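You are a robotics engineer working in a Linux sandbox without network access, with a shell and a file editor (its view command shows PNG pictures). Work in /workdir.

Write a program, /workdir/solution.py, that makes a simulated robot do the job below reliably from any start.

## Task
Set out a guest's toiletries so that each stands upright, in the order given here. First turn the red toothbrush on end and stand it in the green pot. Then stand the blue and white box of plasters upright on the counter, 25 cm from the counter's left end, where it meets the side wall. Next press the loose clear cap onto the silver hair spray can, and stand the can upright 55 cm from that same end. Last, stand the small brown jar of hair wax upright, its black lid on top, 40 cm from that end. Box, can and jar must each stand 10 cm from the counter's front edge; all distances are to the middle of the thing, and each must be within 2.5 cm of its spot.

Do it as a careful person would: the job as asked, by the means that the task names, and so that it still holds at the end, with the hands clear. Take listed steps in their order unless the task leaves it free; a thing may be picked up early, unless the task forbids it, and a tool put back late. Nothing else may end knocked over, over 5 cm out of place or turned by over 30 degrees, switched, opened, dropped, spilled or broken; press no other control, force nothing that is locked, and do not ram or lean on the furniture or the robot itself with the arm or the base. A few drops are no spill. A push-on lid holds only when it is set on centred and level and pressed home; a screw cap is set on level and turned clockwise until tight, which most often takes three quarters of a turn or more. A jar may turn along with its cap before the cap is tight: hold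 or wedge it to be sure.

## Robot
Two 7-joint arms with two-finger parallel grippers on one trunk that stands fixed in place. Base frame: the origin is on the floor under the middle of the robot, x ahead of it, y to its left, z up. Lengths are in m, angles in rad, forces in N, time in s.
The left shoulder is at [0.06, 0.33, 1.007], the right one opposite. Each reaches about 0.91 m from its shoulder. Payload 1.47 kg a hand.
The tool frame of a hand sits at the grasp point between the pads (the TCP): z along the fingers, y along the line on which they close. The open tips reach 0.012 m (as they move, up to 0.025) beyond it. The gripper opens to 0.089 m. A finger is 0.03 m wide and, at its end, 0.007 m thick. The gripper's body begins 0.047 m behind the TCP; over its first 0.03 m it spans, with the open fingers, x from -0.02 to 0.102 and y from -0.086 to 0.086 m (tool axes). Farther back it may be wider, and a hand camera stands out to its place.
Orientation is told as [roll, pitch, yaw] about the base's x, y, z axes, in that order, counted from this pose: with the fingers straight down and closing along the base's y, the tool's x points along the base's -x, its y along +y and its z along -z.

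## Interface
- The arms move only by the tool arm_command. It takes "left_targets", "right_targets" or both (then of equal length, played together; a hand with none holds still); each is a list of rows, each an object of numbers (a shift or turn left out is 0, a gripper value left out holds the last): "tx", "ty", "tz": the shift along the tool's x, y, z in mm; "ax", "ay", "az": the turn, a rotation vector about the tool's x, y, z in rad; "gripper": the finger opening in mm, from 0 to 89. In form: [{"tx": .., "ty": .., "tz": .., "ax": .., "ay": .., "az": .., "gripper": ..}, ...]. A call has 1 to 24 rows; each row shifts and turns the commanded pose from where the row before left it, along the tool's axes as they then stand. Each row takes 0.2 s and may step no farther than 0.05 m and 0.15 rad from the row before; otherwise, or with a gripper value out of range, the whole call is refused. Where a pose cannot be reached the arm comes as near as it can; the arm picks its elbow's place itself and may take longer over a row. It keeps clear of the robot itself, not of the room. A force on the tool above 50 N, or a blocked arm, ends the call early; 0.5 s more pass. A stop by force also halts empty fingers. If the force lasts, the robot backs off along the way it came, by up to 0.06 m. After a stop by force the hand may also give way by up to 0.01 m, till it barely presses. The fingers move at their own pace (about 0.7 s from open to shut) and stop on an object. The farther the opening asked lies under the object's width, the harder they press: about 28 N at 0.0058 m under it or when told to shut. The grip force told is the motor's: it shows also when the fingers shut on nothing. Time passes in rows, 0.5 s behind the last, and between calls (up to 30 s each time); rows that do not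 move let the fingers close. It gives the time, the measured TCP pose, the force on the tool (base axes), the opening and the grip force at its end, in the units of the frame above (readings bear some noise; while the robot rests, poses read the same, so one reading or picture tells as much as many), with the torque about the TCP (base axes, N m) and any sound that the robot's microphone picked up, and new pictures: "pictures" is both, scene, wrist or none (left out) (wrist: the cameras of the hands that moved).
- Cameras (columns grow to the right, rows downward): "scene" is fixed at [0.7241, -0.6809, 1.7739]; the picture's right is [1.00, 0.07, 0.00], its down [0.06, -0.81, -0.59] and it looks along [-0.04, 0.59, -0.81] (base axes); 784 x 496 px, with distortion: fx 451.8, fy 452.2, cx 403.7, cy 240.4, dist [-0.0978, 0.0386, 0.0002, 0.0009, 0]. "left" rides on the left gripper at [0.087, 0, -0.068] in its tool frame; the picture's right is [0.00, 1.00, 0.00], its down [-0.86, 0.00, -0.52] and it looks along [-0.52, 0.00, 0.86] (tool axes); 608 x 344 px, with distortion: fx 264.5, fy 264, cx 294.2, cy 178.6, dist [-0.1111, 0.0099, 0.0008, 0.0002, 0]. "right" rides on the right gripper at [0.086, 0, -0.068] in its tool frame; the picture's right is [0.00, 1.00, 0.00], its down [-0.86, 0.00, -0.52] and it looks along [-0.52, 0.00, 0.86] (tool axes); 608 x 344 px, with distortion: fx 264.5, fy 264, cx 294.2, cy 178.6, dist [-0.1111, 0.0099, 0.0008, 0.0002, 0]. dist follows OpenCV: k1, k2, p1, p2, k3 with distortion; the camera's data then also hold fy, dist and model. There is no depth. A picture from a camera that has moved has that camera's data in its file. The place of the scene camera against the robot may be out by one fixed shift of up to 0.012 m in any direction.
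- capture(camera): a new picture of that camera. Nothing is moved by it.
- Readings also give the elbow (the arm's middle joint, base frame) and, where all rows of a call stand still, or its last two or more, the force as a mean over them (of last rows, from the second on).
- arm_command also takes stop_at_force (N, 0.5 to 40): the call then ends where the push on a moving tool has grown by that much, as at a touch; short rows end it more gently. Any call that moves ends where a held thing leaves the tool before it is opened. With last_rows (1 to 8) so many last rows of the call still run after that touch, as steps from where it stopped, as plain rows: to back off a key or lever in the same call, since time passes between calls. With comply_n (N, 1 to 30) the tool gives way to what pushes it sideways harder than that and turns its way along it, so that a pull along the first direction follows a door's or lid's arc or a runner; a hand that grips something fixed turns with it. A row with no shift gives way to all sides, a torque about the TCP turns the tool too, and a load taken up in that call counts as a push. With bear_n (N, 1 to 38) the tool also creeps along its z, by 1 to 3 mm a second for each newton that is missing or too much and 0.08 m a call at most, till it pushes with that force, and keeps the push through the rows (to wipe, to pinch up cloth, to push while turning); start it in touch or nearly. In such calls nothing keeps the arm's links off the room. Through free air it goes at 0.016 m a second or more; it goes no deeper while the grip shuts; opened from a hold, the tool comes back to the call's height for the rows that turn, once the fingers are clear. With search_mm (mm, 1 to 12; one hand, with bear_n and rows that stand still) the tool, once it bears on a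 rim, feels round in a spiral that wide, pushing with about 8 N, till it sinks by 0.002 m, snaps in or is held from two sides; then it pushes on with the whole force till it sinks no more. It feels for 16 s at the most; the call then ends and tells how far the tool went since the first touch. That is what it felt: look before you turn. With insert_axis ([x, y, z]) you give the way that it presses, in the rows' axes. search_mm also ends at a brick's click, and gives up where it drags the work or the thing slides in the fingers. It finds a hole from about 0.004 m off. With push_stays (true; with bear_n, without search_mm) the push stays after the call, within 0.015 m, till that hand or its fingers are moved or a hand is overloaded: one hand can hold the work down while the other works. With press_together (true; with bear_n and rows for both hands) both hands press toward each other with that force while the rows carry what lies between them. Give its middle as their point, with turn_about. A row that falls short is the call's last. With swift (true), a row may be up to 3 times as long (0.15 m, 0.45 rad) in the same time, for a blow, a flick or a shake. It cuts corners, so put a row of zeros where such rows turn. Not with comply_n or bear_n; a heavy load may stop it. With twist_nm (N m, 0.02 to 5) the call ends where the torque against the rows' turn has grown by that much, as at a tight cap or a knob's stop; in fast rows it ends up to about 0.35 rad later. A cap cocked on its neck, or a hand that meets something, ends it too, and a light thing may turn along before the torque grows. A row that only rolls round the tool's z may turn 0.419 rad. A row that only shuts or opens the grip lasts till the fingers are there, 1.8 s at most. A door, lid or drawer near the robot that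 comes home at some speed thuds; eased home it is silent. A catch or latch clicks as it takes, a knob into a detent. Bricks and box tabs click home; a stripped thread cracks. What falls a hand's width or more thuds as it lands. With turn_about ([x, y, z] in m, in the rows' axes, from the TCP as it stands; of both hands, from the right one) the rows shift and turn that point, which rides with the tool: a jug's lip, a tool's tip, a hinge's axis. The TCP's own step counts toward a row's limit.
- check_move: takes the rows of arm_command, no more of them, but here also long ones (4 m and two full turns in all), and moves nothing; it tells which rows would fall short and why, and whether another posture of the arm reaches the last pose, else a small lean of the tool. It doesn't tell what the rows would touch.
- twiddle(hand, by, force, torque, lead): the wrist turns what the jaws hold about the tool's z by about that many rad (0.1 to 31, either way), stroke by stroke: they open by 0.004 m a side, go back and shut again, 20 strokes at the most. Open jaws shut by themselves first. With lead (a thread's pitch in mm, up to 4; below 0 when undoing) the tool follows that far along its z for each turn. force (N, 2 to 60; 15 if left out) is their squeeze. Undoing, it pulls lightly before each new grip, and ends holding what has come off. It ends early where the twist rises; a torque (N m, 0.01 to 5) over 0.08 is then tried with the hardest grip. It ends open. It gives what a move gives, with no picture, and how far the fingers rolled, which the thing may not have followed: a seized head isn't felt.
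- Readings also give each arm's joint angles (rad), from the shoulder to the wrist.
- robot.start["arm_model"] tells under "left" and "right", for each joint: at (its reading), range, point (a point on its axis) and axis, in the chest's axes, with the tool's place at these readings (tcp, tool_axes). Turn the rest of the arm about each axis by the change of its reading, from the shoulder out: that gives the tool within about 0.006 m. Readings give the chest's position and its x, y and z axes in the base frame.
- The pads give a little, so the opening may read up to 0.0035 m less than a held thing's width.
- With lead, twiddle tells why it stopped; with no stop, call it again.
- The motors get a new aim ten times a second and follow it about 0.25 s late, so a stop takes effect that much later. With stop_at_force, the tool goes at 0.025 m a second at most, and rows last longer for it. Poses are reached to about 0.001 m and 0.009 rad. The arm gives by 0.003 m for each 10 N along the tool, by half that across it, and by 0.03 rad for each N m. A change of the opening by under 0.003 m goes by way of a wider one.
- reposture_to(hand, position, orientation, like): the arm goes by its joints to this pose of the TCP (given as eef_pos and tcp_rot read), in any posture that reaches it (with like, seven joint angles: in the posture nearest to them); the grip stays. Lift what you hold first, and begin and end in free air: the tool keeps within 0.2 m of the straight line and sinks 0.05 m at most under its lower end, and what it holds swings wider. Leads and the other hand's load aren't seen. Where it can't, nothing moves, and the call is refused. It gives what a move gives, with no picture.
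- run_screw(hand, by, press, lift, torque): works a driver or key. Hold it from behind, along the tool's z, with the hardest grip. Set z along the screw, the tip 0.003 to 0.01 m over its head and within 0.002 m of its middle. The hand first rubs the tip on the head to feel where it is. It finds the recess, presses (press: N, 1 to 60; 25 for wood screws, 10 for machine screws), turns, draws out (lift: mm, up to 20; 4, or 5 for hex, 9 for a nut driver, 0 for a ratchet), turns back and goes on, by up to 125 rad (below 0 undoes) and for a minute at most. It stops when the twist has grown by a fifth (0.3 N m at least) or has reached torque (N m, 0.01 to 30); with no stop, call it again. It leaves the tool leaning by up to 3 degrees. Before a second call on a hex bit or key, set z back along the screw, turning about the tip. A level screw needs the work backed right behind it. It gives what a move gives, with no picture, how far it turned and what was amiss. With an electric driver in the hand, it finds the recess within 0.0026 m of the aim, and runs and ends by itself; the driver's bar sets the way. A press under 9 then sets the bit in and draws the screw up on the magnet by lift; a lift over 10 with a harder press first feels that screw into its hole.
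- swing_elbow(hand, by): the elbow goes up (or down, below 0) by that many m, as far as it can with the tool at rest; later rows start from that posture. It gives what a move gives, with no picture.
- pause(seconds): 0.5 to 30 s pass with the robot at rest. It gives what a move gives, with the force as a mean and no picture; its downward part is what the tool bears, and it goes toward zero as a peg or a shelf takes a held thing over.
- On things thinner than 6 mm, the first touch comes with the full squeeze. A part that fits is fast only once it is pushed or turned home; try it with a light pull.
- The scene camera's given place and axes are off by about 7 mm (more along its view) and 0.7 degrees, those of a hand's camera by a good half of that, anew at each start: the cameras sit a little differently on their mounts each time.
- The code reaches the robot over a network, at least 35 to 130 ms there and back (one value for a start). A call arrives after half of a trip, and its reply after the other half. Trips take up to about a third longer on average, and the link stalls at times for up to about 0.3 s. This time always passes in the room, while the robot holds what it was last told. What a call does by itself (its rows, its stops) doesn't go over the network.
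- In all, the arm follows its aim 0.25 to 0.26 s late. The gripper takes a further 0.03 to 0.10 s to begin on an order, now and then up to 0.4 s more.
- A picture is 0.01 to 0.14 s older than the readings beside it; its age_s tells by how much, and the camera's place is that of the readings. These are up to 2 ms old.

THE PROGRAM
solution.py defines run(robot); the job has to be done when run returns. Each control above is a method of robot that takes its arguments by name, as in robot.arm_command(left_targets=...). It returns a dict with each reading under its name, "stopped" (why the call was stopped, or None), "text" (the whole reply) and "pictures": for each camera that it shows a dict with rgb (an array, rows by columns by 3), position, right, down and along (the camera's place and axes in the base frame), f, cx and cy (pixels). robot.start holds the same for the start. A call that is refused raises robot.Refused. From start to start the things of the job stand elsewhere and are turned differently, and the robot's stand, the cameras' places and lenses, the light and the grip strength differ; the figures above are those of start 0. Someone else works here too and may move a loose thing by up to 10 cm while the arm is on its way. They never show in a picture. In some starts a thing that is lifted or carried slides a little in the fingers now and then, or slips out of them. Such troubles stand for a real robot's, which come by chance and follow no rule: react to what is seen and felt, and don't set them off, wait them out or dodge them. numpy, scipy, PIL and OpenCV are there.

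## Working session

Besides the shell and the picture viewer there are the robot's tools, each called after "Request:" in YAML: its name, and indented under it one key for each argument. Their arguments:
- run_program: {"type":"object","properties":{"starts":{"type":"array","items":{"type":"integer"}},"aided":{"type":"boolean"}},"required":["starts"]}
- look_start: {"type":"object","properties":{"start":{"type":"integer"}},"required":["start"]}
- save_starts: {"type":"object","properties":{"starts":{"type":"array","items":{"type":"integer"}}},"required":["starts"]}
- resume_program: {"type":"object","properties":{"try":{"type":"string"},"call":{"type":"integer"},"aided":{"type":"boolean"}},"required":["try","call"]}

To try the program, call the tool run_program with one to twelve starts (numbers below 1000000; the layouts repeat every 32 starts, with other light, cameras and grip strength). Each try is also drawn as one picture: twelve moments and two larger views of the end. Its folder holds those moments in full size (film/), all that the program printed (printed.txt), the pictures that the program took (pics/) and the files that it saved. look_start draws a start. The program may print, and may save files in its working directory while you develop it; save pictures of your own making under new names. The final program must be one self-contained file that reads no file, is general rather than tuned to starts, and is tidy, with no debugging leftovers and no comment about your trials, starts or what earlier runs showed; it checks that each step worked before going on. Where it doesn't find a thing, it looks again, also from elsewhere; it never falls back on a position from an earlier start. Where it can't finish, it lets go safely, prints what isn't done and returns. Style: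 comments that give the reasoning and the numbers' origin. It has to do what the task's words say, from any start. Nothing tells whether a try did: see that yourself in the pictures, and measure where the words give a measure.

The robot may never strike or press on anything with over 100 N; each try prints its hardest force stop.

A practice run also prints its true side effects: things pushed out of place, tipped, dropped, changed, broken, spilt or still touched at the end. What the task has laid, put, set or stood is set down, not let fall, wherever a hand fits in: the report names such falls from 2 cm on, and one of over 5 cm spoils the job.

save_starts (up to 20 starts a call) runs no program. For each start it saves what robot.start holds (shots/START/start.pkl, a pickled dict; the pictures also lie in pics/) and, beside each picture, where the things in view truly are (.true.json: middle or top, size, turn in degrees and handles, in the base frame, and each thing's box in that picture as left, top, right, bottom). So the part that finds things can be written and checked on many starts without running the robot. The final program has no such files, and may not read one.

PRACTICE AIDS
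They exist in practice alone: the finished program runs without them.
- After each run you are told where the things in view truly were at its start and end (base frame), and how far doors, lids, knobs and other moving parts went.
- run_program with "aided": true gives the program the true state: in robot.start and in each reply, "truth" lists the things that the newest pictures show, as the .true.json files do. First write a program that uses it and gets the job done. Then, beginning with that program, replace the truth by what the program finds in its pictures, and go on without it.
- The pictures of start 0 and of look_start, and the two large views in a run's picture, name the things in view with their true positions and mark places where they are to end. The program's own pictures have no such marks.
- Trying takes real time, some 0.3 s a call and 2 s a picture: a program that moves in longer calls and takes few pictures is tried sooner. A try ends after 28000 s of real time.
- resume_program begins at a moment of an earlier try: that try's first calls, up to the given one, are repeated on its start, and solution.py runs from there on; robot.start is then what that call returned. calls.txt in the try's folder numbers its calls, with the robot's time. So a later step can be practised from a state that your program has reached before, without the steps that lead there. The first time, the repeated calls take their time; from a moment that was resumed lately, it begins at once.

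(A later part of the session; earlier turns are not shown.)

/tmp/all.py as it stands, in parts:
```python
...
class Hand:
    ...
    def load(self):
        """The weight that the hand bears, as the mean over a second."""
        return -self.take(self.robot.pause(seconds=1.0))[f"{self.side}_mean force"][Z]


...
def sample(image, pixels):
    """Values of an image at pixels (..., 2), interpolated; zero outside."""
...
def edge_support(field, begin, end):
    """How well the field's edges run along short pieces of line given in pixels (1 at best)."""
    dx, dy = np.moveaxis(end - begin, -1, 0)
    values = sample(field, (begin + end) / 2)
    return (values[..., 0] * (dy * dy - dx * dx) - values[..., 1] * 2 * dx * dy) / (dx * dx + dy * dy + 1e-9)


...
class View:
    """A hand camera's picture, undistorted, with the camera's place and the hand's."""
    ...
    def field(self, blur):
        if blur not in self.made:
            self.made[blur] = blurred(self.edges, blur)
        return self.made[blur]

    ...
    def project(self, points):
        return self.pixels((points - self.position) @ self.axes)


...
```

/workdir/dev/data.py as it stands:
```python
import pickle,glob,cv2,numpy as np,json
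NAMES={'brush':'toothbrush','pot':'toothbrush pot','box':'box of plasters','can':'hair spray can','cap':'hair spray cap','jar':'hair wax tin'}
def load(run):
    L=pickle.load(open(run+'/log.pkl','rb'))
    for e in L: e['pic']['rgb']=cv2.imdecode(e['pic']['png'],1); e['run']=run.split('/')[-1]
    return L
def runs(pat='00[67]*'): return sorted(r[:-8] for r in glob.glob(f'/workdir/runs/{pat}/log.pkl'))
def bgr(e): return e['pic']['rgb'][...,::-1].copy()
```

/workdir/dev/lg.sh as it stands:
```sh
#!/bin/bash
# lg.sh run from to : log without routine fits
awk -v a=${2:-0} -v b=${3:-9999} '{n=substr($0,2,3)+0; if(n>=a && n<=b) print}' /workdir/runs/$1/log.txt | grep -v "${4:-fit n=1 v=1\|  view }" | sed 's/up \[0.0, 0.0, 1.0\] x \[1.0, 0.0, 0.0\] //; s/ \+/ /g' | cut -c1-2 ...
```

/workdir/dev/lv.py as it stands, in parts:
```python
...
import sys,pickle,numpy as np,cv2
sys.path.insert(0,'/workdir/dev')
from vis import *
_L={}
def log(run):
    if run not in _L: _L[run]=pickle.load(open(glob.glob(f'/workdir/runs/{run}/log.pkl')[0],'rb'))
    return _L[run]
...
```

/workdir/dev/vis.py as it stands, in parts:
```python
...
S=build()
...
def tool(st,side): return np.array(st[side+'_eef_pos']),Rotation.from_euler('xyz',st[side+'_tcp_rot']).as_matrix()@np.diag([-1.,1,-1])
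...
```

View /tmp/v.png

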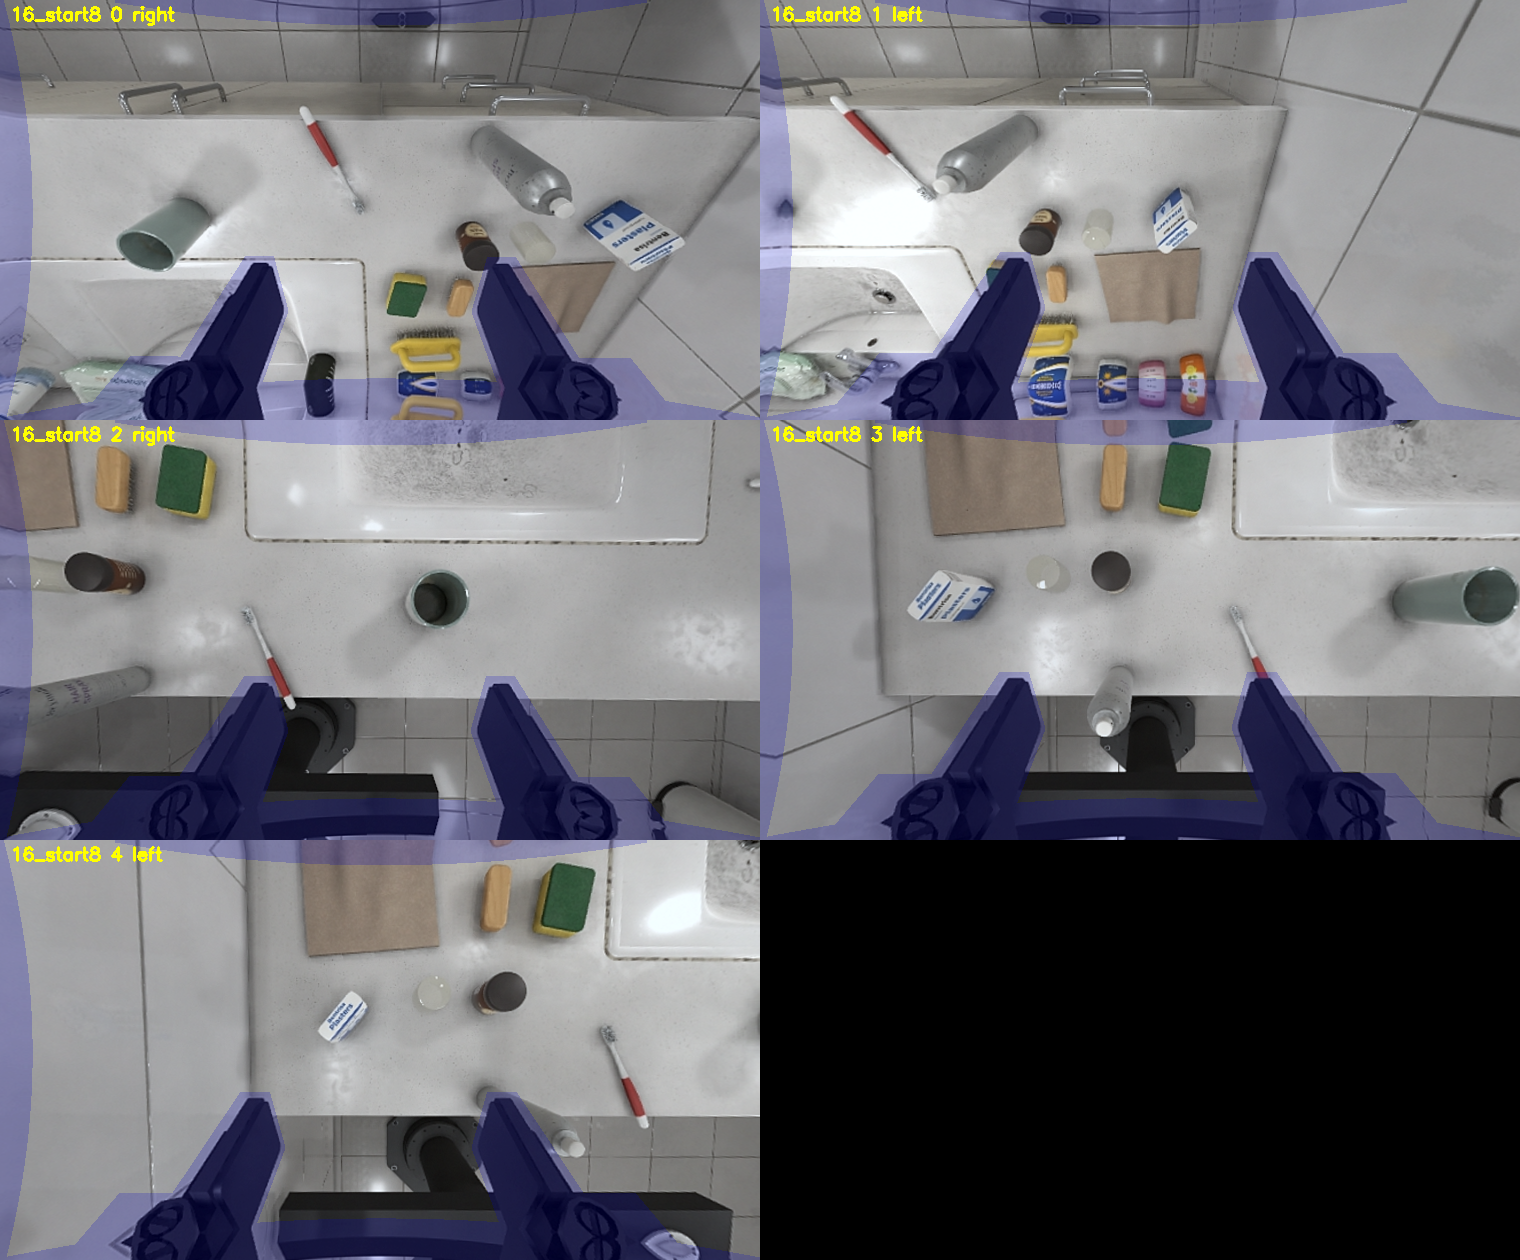

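```bash
cd /workdir/dev; export OMP_NUM_THREADS=1 OPENBLAS_NUM_THREADS=1; cat > /tmp/mk_sv.py <<'E'
import sys; sys.path.insert(0,'/workdir/dev')
from lv import *
import os,lv
D={}
for run in sorted(os.path.basename(p) for p in glob.glob('/workdir/runs/01[2-9]*')):
    L=log(run); n=[i for i in range(5) if L[i]['n']<=8]; es=[L[i] for i in n]
    T=[e['truth'].get('short counter') for e in L if e['truth'].get('short counter')][0]['top']
    D[run]=dict(es=[{k:e[k] for k in('cam','pic','state','truth')} for e in es],mounts=L[-1]['mounts'],true=(T[0]-.385,T[1]+.31)); lv._L.clear()
pickle.dump(D,open('/workdir/dev/surveys.pkl','wb')); print(len(D))
E
python /tmp/mk_sv.py; cat > sv.py <<'E'
from vis import *
D=pickle.load(open('/workdir/dev/surveys.pkl','rb'))
def views(run):
    out=[]
    for e in D[run]['es']:
        c=e['cam']; p=dict(e['pic']); p['rgb']=cv2.imdecode(p['png'],1)
        out.append(S.View(p,tool(e['state'],c),e['state'][c+'_finger_gap'],D[run]['mounts'][c]))
    return out
E
cat > /tmp/t_edge.py <<'E'
import sys; sys.path.insert(0,'/workdir/dev')
from sv import *
xs=np.arange(.15,.7,.001); ys=np.linspace(-.3,.4,60); P={}
for run in D:
    rows=[]
    for v in views(run):
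        best=np.zeros(len(xs))
        for yaw in (-.012,-.006,0,.006,.012):
            pts=np.dstack([xs[:,None]-yaw*ys,np.tile(ys,(len(xs),1)),np.full((len(xs),60),.816)]); px=v.project(pts)
            sh=S.sample(v.shown,(px[:,1:]+px[:,:-1])/2); s=(sh*S.edge_support(v.field(1.0),px[:,:-1],px[:,1:])).sum(1)/(sh.sum(1)+10)
            best=np.maximum(best,s)
        rows.append(best)
    P[run]=np.array(rows); t=D[run]['true'][0]; m=np.abs(xs-t)<.012
    print(run[2:],' '.join(f"{r[m].max():.2f}@{1000*(xs[m][r[m].argmax()]-t):3.0f}" for r in rows))
pickle.dump((xs,P),open('/tmp/edge.pkl','wb'))
E
python /tmp/t_edge.py | awk 'NR%2==0 || /6_start8/'
```

```text
44
2_start42 0.41@  2 0.44@  3 0.52@ -1 0.51@ -1 0.52@  0
2_start44 0.52@ -3 0.49@ -2 0.51@  1 0.50@  0 0.50@  0
3_start42 0.41@  2 0.44@  3 0.52@ -1 0.50@ -1 0.51@  0
3_start46 0.47@ -3 0.38@  1 0.36@  1 0.34@ -2 0.27@ -1
3_start48 0.50@ -2 0.46@ -2 0.54@  4 0.49@  2 0.49@  1
4_start47 0.41@ -1 0.43@ -4 0.49@  1 0.50@  4 0.43@  3
4_start50 0.42@  0 0.43@ -3 0.31@  2 0.43@  1 0.46@  1
4_start52 0.43@ -2 0.39@  1 0.34@  3 0.36@  1 0.31@  1
4_start54 0.50@  0 0.37@  0 0.51@  0 0.49@ -2 0.49@ -2
4_start63 0.44@ -3 0.40@ -2 0.49@  4 0.52@  4 0.49@  4
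5_start57 0.50@ -2 0.43@ -3 0.52@  2 0.49@  1 0.48@  2
5_start59 0.38@ -7 0.43@ -3 0.42@  0 0.46@  1 0.37@  0
5_start61 0.39@ -2 0.46@ -2 0.49@  2 0.50@  2 0.52@  1
5_start64 0.44@  1 0.48@ -2 0.51@ -3 0.50@  1 0.52@  1
5_start66 0.36@ -7 0.37@ -4 0.35@  1 0.41@  1 0.45@  1
5_start68 0.43@ -1 0.45@  1 0.49@  1 0.44@ -1 0.47@ -1
6_start1 0.38@  1 0.43@ -3 0.49@ -1 0.50@  3 0.53@  3
6_start11 0.38@ -7 0.48@  0 0.51@  3 0.51@  0 0.52@  0
6_start13 0.41@ -3 0.47@  0 0.49@  4 0.42@  2 0.41@  2
6_start3 0.36@ -3 0.41@-12 0.45@ -1 0.42@  3 0.43@  3
6_start7 0.37@  2 0.40@ -3 0.34@ -2 0.43@  2
6_start8 0.41@ -8 0.36@ -9 0.26@  1 0.43@  4 0.43@  3
6_start9 0.46@  0 0.47@  0 0.50@  2 0.48@  0 0.51@  1
```

```bash
cd /workdir/dev; export OMP_NUM_THREADS=1 OPENBLAS_NUM_THREADS=1; ./lg.sh 016_start7 0 8 zzz | grep -v "fit n="; python - <<'E'
import pickle,numpy as np
from scipy.ndimage import maximum_filter1d
xs,P=pickle.load(open('/tmp/edge.pkl','rb')); D=pickle.load(open('/workdir/dev/surveys.pkl','rb'))
for lab,sel in (('start',slice(0,2)),('all',slice(0,5))):
  for nm,f in (('sum',lambda a:a.mean(0)),('geo',lambda a:np.exp(np.log(np.maximum(a,.02)).mean(0))),('min',lambda a:a.min(0))):
    out=[]
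    for run,a in P.items():
        t=D[run]['true'][0]; s=f(maximum_filter1d(a[sel],17,axis=1)); near=np.abs(xs-t)<.008; far=(np.abs(xs-t)>.025)&(xs>.2)&(xs<.6)
        out.append((s[near].max()/s[far].max(),s[near].max(),xs[far][s[far].argmax()]-t))
    out=np.array(sorted(out)); print(lab,nm,out[:6].round(2).tolist())
E
```

```text
[ 0 0.0] view left 2 [0.37, 0.14, 1.24, 3.14, -0.0, 0.0]
[ 0 0.0] calib [89.9, -1.9, -70.2, -5.0] 0.61
[ 0 0.0] view right 2 [0.36, -0.14, 1.24, 3.14, -0.0, 0.0]
[ 0 0.0] calib [90.5, -6.3, -65.6, 5.5] 0.52
[ 0 0.0] counter [428.6, 485.0] -0.01 0.23 true [430.0, 480.0]
[ 2 7.6] view right 2 [0.53, -0.34, 1.16, 0.0, 0.5, 0.0]
[ 5 14.6] view left 3 [0.53, 0.04, 1.16, 6.28, 0.5, 0.0]
[ 7 16.6] !! stop: stopped in row 6 (left hand): the arm was blocked; the commanded pose is now the measured one
[ 7 16.6] !! no travel left
[ 7 16.6] counter [433.4, 485.0] -0.006 0.27 true [430.0, 480.0]
[ 8 26.6] !! stop: stopped in row 15 (left hand): the arm was blocked; the commanded pose is now the measured one
[ 8 26.6] !! no travel left
[ 8 26.6] plan_pick right brush [0.5, -0.39, 0.84, 1.21, 0.0, 0.0] 2.0s
start sum [[1.15, 0.23, 0.28], [1.18, 0.34, -0.12], [1.2, 0.39, -0.11], [1.22, 0.39, -0.11], [1.3, 0.36, -0.06], [1.36, 0.43, -0.11]]
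start geo [[0.48, 0.1, 0.28], [1.2, 0.34, -0.12], [1.23, 0.39, -0.11], [1.26, 0.39, -0.11], [1.31, 0.36, -0.06], [1.37, 0.43, -0.11]]
start min [[0.0, 0.0, 0.27], [1.4, 0.38, -0.03], [1.43, 0.39, -0.11], [1.44, 0.36, -0.12], [1.44, 0.38, -0.11], [1.45, 0.34, -0.12]]
all sum [[1.21, 0.38, -0.13], [1.22, 0.39, -0.12], [1.22, 0.37, -0.09], [1.27, 0.36, -0.13], [1.32, 0.47, -0.12], [1.33, 0.42, -0.12]]
all geo [[1.25, 0.38, -0.12], [1.35, 0.47, -0.12], [1.36, 0.39, -0.12], [1.38, 0.26, 0.28], [1.42, 0.38, -0.16], [1.47, 0.47, -0.09]]
all min [[0.0, 0.0, 0.27], [1.4, 0.27, 0.27], [1.59, 0.34, -0.12], [1.71, 0.49, -0.18], [1.76, 0.34, -0.16], [1.78, 0.4, -0.12]]
```

```bash
cd /workdir/dev; ls; wc -l parts/*; cat parts/10_geometry.py parts/20_arm.py
```

```text
build.sh
chan.py
data.py
dry.py
ed.py
geo.py
hook_drop.py
kin_test.py
lg.sh
lib0.py
lib1.py
lib2.py
lv.py
m1.png
m2.png
m3.png
mkset.py
mont.py
mounts.npy
old_job_aided.py
parts
parts_014
rp.py
set.pkl
spy.py
summ.py
surveys.pkl
sv.py
t1.py
t16.py
t_bias.py
t_c2.py
t_cal.py
t_col.py
t_find.py
t_hand.py
t_joint.py
t_prof.py
t_show.py
vis.py
  196 parts/10_geometry.py
  206 parts/20_arm.py
  314 parts/30_plan.py
  154 parts/40_view.py
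  251 parts/41_shapes.py
  247 parts/50_world.py
  433 parts/60_job.py
 1801 total
"""Set out a guest's toiletries: toothbrush, box of plasters, hair spray, hair wax."""
from dataclasses import dataclass, replace
from itertools import product

import cv2
import numpy as np
from scipy.spatial.transform import Rotation

# ---------------------------------------------------------------------------
# The job and the things (metres, radians, newtons; base frame)
# ---------------------------------------------------------------------------

FROM_EDGE = 0.10                                       # from the task
FROM_WALL = {"box": 0.25, "can": 0.55, "jar": 0.40}    # from the task
COUNTER_Z = 0.816                                      # height of the counter top
UP = np.array([0.0, 0.0, 1.0])

# Half sizes along each thing's own axes; its z points up when it stands as it should.
HALF = {
    "brush": (0.007, 0.007, 0.095),
    "handle": (0.007, 0.007, 0.095),    # the brush again, as it is known while its head is in the hand
    "pot": (0.039, 0.039, 0.050),
    "box": (0.036, 0.013, 0.0525),
    "can": (0.023, 0.023, 0.1025),      # with the spray button
    "capped": (0.026, 0.026, 0.1055),   # the can with its cap on
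    "cap": (0.026, 0.026, 0.030),
    "jar": (0.028, 0.028, 0.036),       # with the lid
}
POT_FLOOR = 0.006     # thickness of the pot's bottom
CAP_SEAT = 0.151      # height of the cap's rim over the can's foot once it is home


def unit(v):
    return v / np.maximum(np.linalg.norm(v, axis=-1, keepdims=True), 1e-12)


def wrap(angle):
    return (angle + np.pi) % (2 * np.pi) - np.pi


def turn(axis, angle):
    """Rotation matrices about the x (0), y (1) or z (2) axis, for any shape of angle."""
    angle = np.asarray(angle, float)
    i, j = (axis + 1) % 3, (axis + 2) % 3
    out = np.zeros(angle.shape + (3, 3))
    out[..., axis, axis] = 1
    out[..., i, i] = out[..., j, j] = np.cos(angle)
    out[..., j, i] = np.sin(angle)
    out[..., i, j] = -np.sin(angle)
    return out


def apply(rot, v):
    return (rot @ np.asarray(v, float)[..., None])[..., 0]


def transposed(rot):
    return np.swapaxes(rot, -1, -2)


# A hand's pose is [x, y, z, heading, tilt, roll]. With the fingers straight down, the
# heading is the side on which the camera rides. A tilt swings the fingers toward the
# heading and leaves the closing line level; a roll leans the hand along that line.
X, Y, Z, HEADING, TILT, ROLL = range(6)


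def tool_axes(pose):
    pose = np.asarray(pose, float)
    return (turn(2, pose[..., HEADING]) @ turn(0, pose[..., ROLL]) @ turn(1, -pose[..., TILT])
            @ np.diag([1.0, -1.0, -1.0]))


def pose_from(position, axes, heading_near):
    """The inverse of tool_axes; of the equal headings, the one nearest to heading_near."""
    heading, roll, pitch = Rotation.from_matrix(axes @ np.diag([1.0, -1.0, -1.0])).as_euler("ZXY")
    return np.r_[position, heading_near + wrap(heading - heading_near), -pitch, roll]


def lattice(*ranges):
    return np.stack(np.meshgrid(*ranges, indexing="ij"), -1).reshape(-1, len(ranges))


def raised(pose, by):
    return pose + np.multiply.outer(by, [0, 0, 1, 0, 0, 0])


@dataclass
class Thing:
    """A thing's middle and axes: in the base frame or, while it is held, in the tool's."""
    name: str
    centre: np.ndarray
    axes: np.ndarray

    @property
    def half(self):
        return np.array(HALF[self.name])

    @property
    def up(self):
        return self.axes[:, 2]

    @property
    def upright(self):
        return self.up[2] > 0.95

    def moved(self, position, axes):
        return replace(self, centre=position + axes @ self.centre, axes=axes @ self.axes)

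    def seen_from(self, position, axes):
        return replace(self, centre=axes.T @ (self.centre - position), axes=axes.T @ self.axes)

    def depth(self):
        """How far the lowest point lies under the middle."""
        down = np.abs(self.axes[2])
        if self.name == "box":
            return down @ self.half
        return np.hypot(down[0], down[1]) * self.half[0] + down[2] * self.half[2]

    def distance(self, points):
        """Signed distance of points (3, ...) from the thing, taken as a block or a cylinder."""
        local = np.tensordot(self.axes.T.astype(points.dtype), points, 1)
        x, y, z = (np.abs(row - shift) for row, shift in zip(local, (self.centre @ self.axes).tolist()))
        a, b, c = HALF[self.name]
        if self.name == "box":
            return block_distance(block_distance(x - a, y - b), z - c)
        return block_distance(np.sqrt(x * x + y * y) - a, z - c)

    def balls(self):
        """Balls (x, y, z, radius) that fill the thing, for the clearance while it is carried."""
        a, radius, c = self.half
        along = np.linspace(-1, 1, int(c / 0.015) + 2) * (c - radius)
        across = np.linspace(-1, 1, 4) * (a - radius) if self.name == "box" else [0.0]
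        balls = [(x, 0, z, radius) for x in across for z in along]
        if self.name == "box":
            balls += [(x * a, y * radius, z * c, 0) for x, y, z in product((-1, 1), repeat=3)]
        else:
            balls += [(radius * np.cos(k), radius * np.sin(k), z, 0)
                      for k in np.arange(6) * np.pi / 3 for z in (-c, c)]
        balls = np.array(balls)
        return np.c_[self.centre + balls[:, :3] @ self.axes.T, balls[:, 3]]


def block_distance(a, b):
    """Signed distance from a corner, given how far points lie outside its two faces."""
    return np.where((a > 0) & (b > 0), np.sqrt(a * a + b * b), np.maximum(a, b))


def standing(name, xy, yaw=0.0):
    return Thing(name, np.r_[xy[0], xy[1], COUNTER_Z + HALF[name][2]], turn(2, yaw))


def resting(name, axes):
    """A thing that rests on the counter with these axes, as yet at no place in particular."""
    thing = Thing(name, np.zeros(3), axes)
    return replace(thing, centre=(COUNTER_Z + thing.depth()) * UP)


def settled(thing):
    """A thing that is let go on the counter comes to rest on its lowest side."""
    k = np.argmax(np.abs(thing.axes[2]))
    righting, _ = Rotation.align_vectors([UP], [thing.axes[:, k] * np.sign(thing.axes[2, k])])
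    return resting(thing.name, righting.as_matrix() @ thing.axes).moved(thing.centre * [1, 1, 0], np.eye(3))


@dataclass
class Counter:
    """The front left corner of the counter top and the way its depth runs."""
    corner: np.ndarray
    yaw: float

    def place(self, from_edge, from_wall):
        return self.corner + apply(turn(2, self.yaw)[:2, :2], np.stack([from_edge, -from_wall], -1))

    def measure(self, points):
        """Distances of points (2 or 3, ...) from the front edge and from the side wall."""
        x, y = points[0] - float(self.corner[0]), points[1] - float(self.corner[1])
        cos, sin = float(np.cos(self.yaw)), float(np.sin(self.yaw))
        return cos * x + sin * y, sin * x - cos * y

    def top_distance(self, points):
        """Distance from the top; the margin of 0.03 in front takes in the cupboard handles."""
        from_edge, _ = self.measure(points)
        return block_distance(-0.03 - from_edge, points[2] - COUNTER_Z)

    def room_distance(self, points):
        """Distance from the side wall and from the rows of other things at the back."""
        from_edge, from_wall = self.measure(points)
        height = points[2] - COUNTER_Z
        nearest = from_wall
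        # Begins at (from the edge), height: sponge and nail brush; scrubbing brush;
        # bottles, soap and tap; the back wall.
        for begins, top in ((0.315, 0.04), (0.46, 0.10), (0.52, 0.32), (0.62, 2.0)):
            nearest = np.minimum(nearest, block_distance(begins - from_edge, height - top))
        return nearest


# ---------------------------------------------------------------------------
# The arms: a model to plan with, and the means to move
# ---------------------------------------------------------------------------

OPEN = 0.089
FINGER_HALF_WIDTH = 0.015
FINGER_BALLS = 16       # the first so many balls of hand_balls are the fingers


def tip_reach(gap):
    """How far the tips reach beyond the TCP; they move on an arc as the fingers shut."""
    return np.interp(gap, [0.0, 0.04, 0.065, OPEN], [0.0245, 0.024, 0.020, 0.012])


def lowest_tip(tilt, gap):
    """How far the lowest corner of the fingers lies under the TCP."""
    return tip_reach(gap) * np.cos(tilt) + FINGER_HALF_WIDTH * np.abs(np.sin(tilt))


def hand_balls(gap):
    """Balls (x, y, z, radius) in the tool frame that cover the hand, measured on the gripper."""
    tip, inner = tip_reach(gap), gap / 2
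    knuckle_y, knuckle_z = 0.054 + 0.36 * gap, -0.056 - (0.024 - tip)
    balls = [(x, s * (inner + r), tip - back, r) for s in (-1, 1) for x in (-0.009, 0.009)
             for back, r in ((0.004, 0.005), (0.017, 0.0075), (0.030, 0.0075), (0.043, 0.0075))]
    for s in (-1, 1):
        balls += [(0, s * (knuckle_y - 0.009), knuckle_z, 0.011),
                  (0, s * (knuckle_y + inner) / 2, (knuckle_z + tip - 0.045) / 2, 0.011),
                  (-0.010, s * 0.040, -0.060, 0.014), (0.018, s * 0.040, -0.060, 0.014),
                  (0.004, s * 0.024, -0.076, 0.029), (0, s * 0.018, -0.108, 0.035),
                  (0, s * 0.016, -0.136, 0.038)]
    balls += [(0, 0, z, 0.044) for z in (-0.17, -0.21, -0.25)]
    balls += [(0.093, 0, -0.080, 0.022), (0.060, 0, -0.108, 0.012)]   # the camera and its strut
    balls += [(-0.038, 0, -0.100, 0.027)]                             # the block opposite it
    return np.array(balls)


class Arm:
    """Kinematics from robot.start["arm_model"], for many postures at once."""

    # The links as balls: between which joints, how far along, radius (with the motor housings).
    LINKS = ((3, 3, 0.0, 0.105), (3, 5, 0.3, 0.075), (3, 5, 0.55, 0.065), (3, 5, 0.8, 0.065),
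             (5, 5, 0.0, 0.080), (5, 6, 0.4, 0.055))

    def __init__(self, model, chest_position, chest_axes):
        chest = np.array(chest_axes).T
        self.zero = np.array(model["at"])
        self.limits = np.array(model["range"])
        self.points = np.array(model["point"] + [model["tcp"]]) @ chest.T + chest_position
        self.axes = unit(np.array(model["axis"]) @ chest.T)
        self.tool = chest @ np.array(model["tool_axes"]).T
        self.skew = np.array([np.cross(np.eye(3), axis) for axis in self.axes])

    def forward(self, joints):
        """Joint points followed by the TCP, joint axes, and the tool's axes."""
        rot = np.broadcast_to(np.eye(3), (len(joints), 3, 3))
        points, axes = [np.broadcast_to(self.points[0], (len(joints), 3))], []
        for i, skew in enumerate(self.skew):
            angle = (joints[:, i] - self.zero[i])[:, None, None]
            axes.append(rot @ self.axes[i])
            rot = rot @ (np.eye(3) + np.sin(angle) * skew + (1 - np.cos(angle)) * (skew @ skew))
            points.append(points[-1] + rot @ (self.points[i + 1] - self.points[i]))
        return np.stack(points, 1), np.stack(axes, 1), rot @ self.tool

    def link_balls(self, points):
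        centres = [points[..., a, :] * (1 - u) + points[..., b, :] * u for a, b, u, _ in self.LINKS]
        return np.stack(centres, -2), np.array([link[3] for link in self.LINKS])

    def follow(self, joints, paths):
        """Postures along paths of poses. The robot takes the least joint motion at each step,
        and so does this. Returns postures, joint points and the miss at each step."""
        joints = np.broadcast_to(joints, (len(paths), 7))
        postures, all_points, misses = [], [], []
        points, axes, rot = self.forward(joints)
        for poses in np.swapaxes(paths, 0, 1):
            wanted = tool_axes(poses)
            for last in (False, False, True):
                off = wanted @ transposed(rot)
                error = np.c_[poses[:, :3] - points[:, 7],
                              (off - transposed(off))[:, [2, 0, 1], [1, 2, 0]] / 2]
                if last:
                    break
                jac = np.concatenate([np.cross(axes, points[:, 7:] - points[:, :7]), axes], 2)
                gram = transposed(jac) @ jac + 1e-5 * np.eye(6)
                joints = joints + np.clip((jac @ np.linalg.solve(gram, error[..., None]))[..., 0], -0.5, 0.5)
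                points, axes, rot = self.forward(joints)
            postures.append(joints)
            all_points.append(points)
            misses.append(np.linalg.norm(error * [1, 1, 1, 0.2, 0.2, 0.2], axis=1))
        return np.stack(postures, 1), np.stack(all_points, 1), np.stack(misses, 1)


def subdivide(routes, step, angle):
    """Poses along routes (..., waypoints, 6), in steps no longer than step and angle."""
    pieces = [routes[..., :1, :]]
    for k in range(routes.shape[-2] - 1):
        begin, leg = routes[..., k:k + 1, :], routes[..., k + 1:k + 2, :] - routes[..., k:k + 1, :]
        # The three angles' axes are at right angles or nearly so.
        count = max(np.linalg.norm(leg[..., :3], axis=-1).max() / step,
                    np.linalg.norm(leg[..., 3:], axis=-1).max() / angle)
        count = int(np.ceil(count - 1e-6))
        pieces.append(begin + leg * (np.arange(1, count + 1) / max(count, 1))[:, None])
    return np.concatenate(pieces, -2)


class Hand:
    """One arm of the robot, moved through poses."""

    def __init__(self, robot, side, readings):
        self.robot, self.side, self.readings = robot, side, readings
        self.arm = Arm(robot.start["arm_model"][side], readings["chest position"], readings["chest axes"])
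        self.shoulder = self.arm.points[0]
        self.pose = pose_from(*self.measured(), np.pi)   # the commanded pose, which rows build on
        self.held = None        # the thing between the fingers, in the tool frame
        self.width = 0.0        # the opening at which the fingers took hold of it
        self.mount = None       # the camera's place, once it is calibrated

    def read(self, what):
        return np.array(self.readings[f"{self.side}_{what}"])

    def measured(self):
        """Position and axes of the tool as read."""
        axes = Rotation.from_euler("xyz", self.read("tcp_rot")).as_matrix() @ np.diag([-1.0, 1.0, -1.0])
        return self.read("eef_pos"), axes

    @property
    def joints(self):
        return self.read("joint angles")

    @property
    def gap(self):
        return float(self.read("finger_gap"))

    def balls(self):
        """Centres and radii of balls that cover the arm and the hand as they stand."""
        position, axes = self.measured()
        links, radii = self.arm.link_balls(self.arm.forward(self.joints[None])[0][0])
        hand = hand_balls(self.gap)
        return np.vstack([links, position + hand[:, :3] @ axes.T]), np.r_[radii, hand[:, 3]]

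    def take(self, reply):
        self.readings.update(reply)
        return reply

    def command(self, rows, **options):
        return self.take(self.robot.arm_command(**{f"{self.side}_targets": rows}, **options))

    def move(self, route, step=0.04, angle=0.13, **options):
        """Go through the route's poses. Returns why the robot stopped early, or None."""
        route = np.vstack([self.pose, route])
        path = subdivide(route, step, angle)
        if len(path) == 1:
            return None
        # The arm comes to rest the nearer to its aim the shorter the last rows are.
        if np.linalg.norm(path[-1, :3] - path[-2, :3]) > 0.004:
            path = np.vstack([path[:-1], path[-2] + np.outer([0.6, 0.87, 0.97, 1], path[-1] - path[-2])])
        for first in range(0, len(path) - 1, 24):
            stopped = self.play(path[first:first + 25], **options)
            position, axes = self.measured()
            line = subdivide(path[first:first + 25], 0.0002, 0.005)
            nearest = line[np.argmin(np.linalg.norm(line[:, :3] - position, axis=1)
                                     + 0.02 * np.linalg.norm(tool_axes(line) - axes, axis=(1, 2)))]
            reached = pose_from(position, axes, nearest[HEADING])
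            if stopped:
                # After a touch that was asked for, the robot's commanded pose lies on the rows'
                # line, as far along as the tool got. After any other stop it is the measured one.
                self.pose = nearest if "as much as was asked" in stopped else reached
                if "left the tool" in stopped:
                    self.grip(0)    # the opening then tells whether anything is still held
                return stopped.split(";")[0]
            # Under a push of 16 N the arm may give by 15 mm; more means that the pose is out of reach.
            if np.linalg.norm((reached - self.pose) * [1, 1, 1, 0.2, 0.2, 0.2]) > 0.025:
                self.play(subdivide(np.array([self.pose, reached]), 0.04, 0.13)[:25])
                return "the arm fell short"
        return None

    def play(self, path, **options):
        """One call's worth of poses, the first of them the commanded pose as it stands."""
        axes = tool_axes(path)
        shifts = apply(transposed(axes[:-1]), np.diff(path[:, :3], axis=0)) * 1000
        turns = Rotation.from_matrix(transposed(axes[:-1]) @ axes[1:]).as_rotvec()
        rows = [dict(zip(("tx", "ty", "tz", "ax", "ay", "az"), row)) for row in np.c_[shifts, turns].tolist()]
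        self.pose = path[-1]
        return self.command(rows, **options)["stopped"]

    def unbend(self):
        """Come back to the same pose with the wrist bent the usual way, in which it reaches more."""
        orientation = self.read("tcp_rot").tolist()
        try:
            self.take(self.robot.reposture_to(hand=self.side, position=self.read("eef_pos").tolist(),
                                              orientation=orientation, like=[*self.arm.zero[:6].tolist(), 0.0]))
        except self.robot.Refused:
            return
        self.pose = pose_from(*self.measured(), self.pose[HEADING])

    def feel(self, pose, force, step=0.004):
        """Go slowly toward a pose until the tool meets something. True if it did."""
        stopped = self.move([pose], step, stop_at_force=force)
        return stopped is not None and "force" in stopped

    def grip(self, gap):
        self.command([{"gripper": float(np.clip(gap, 0, OPEN)) * 1000}])

    def load(self):
        """The weight that the hand bears, as the mean over a second."""
        return -self.take(self.robot.pause(seconds=1.0))[f"{self.side}_mean force"][Z]
```

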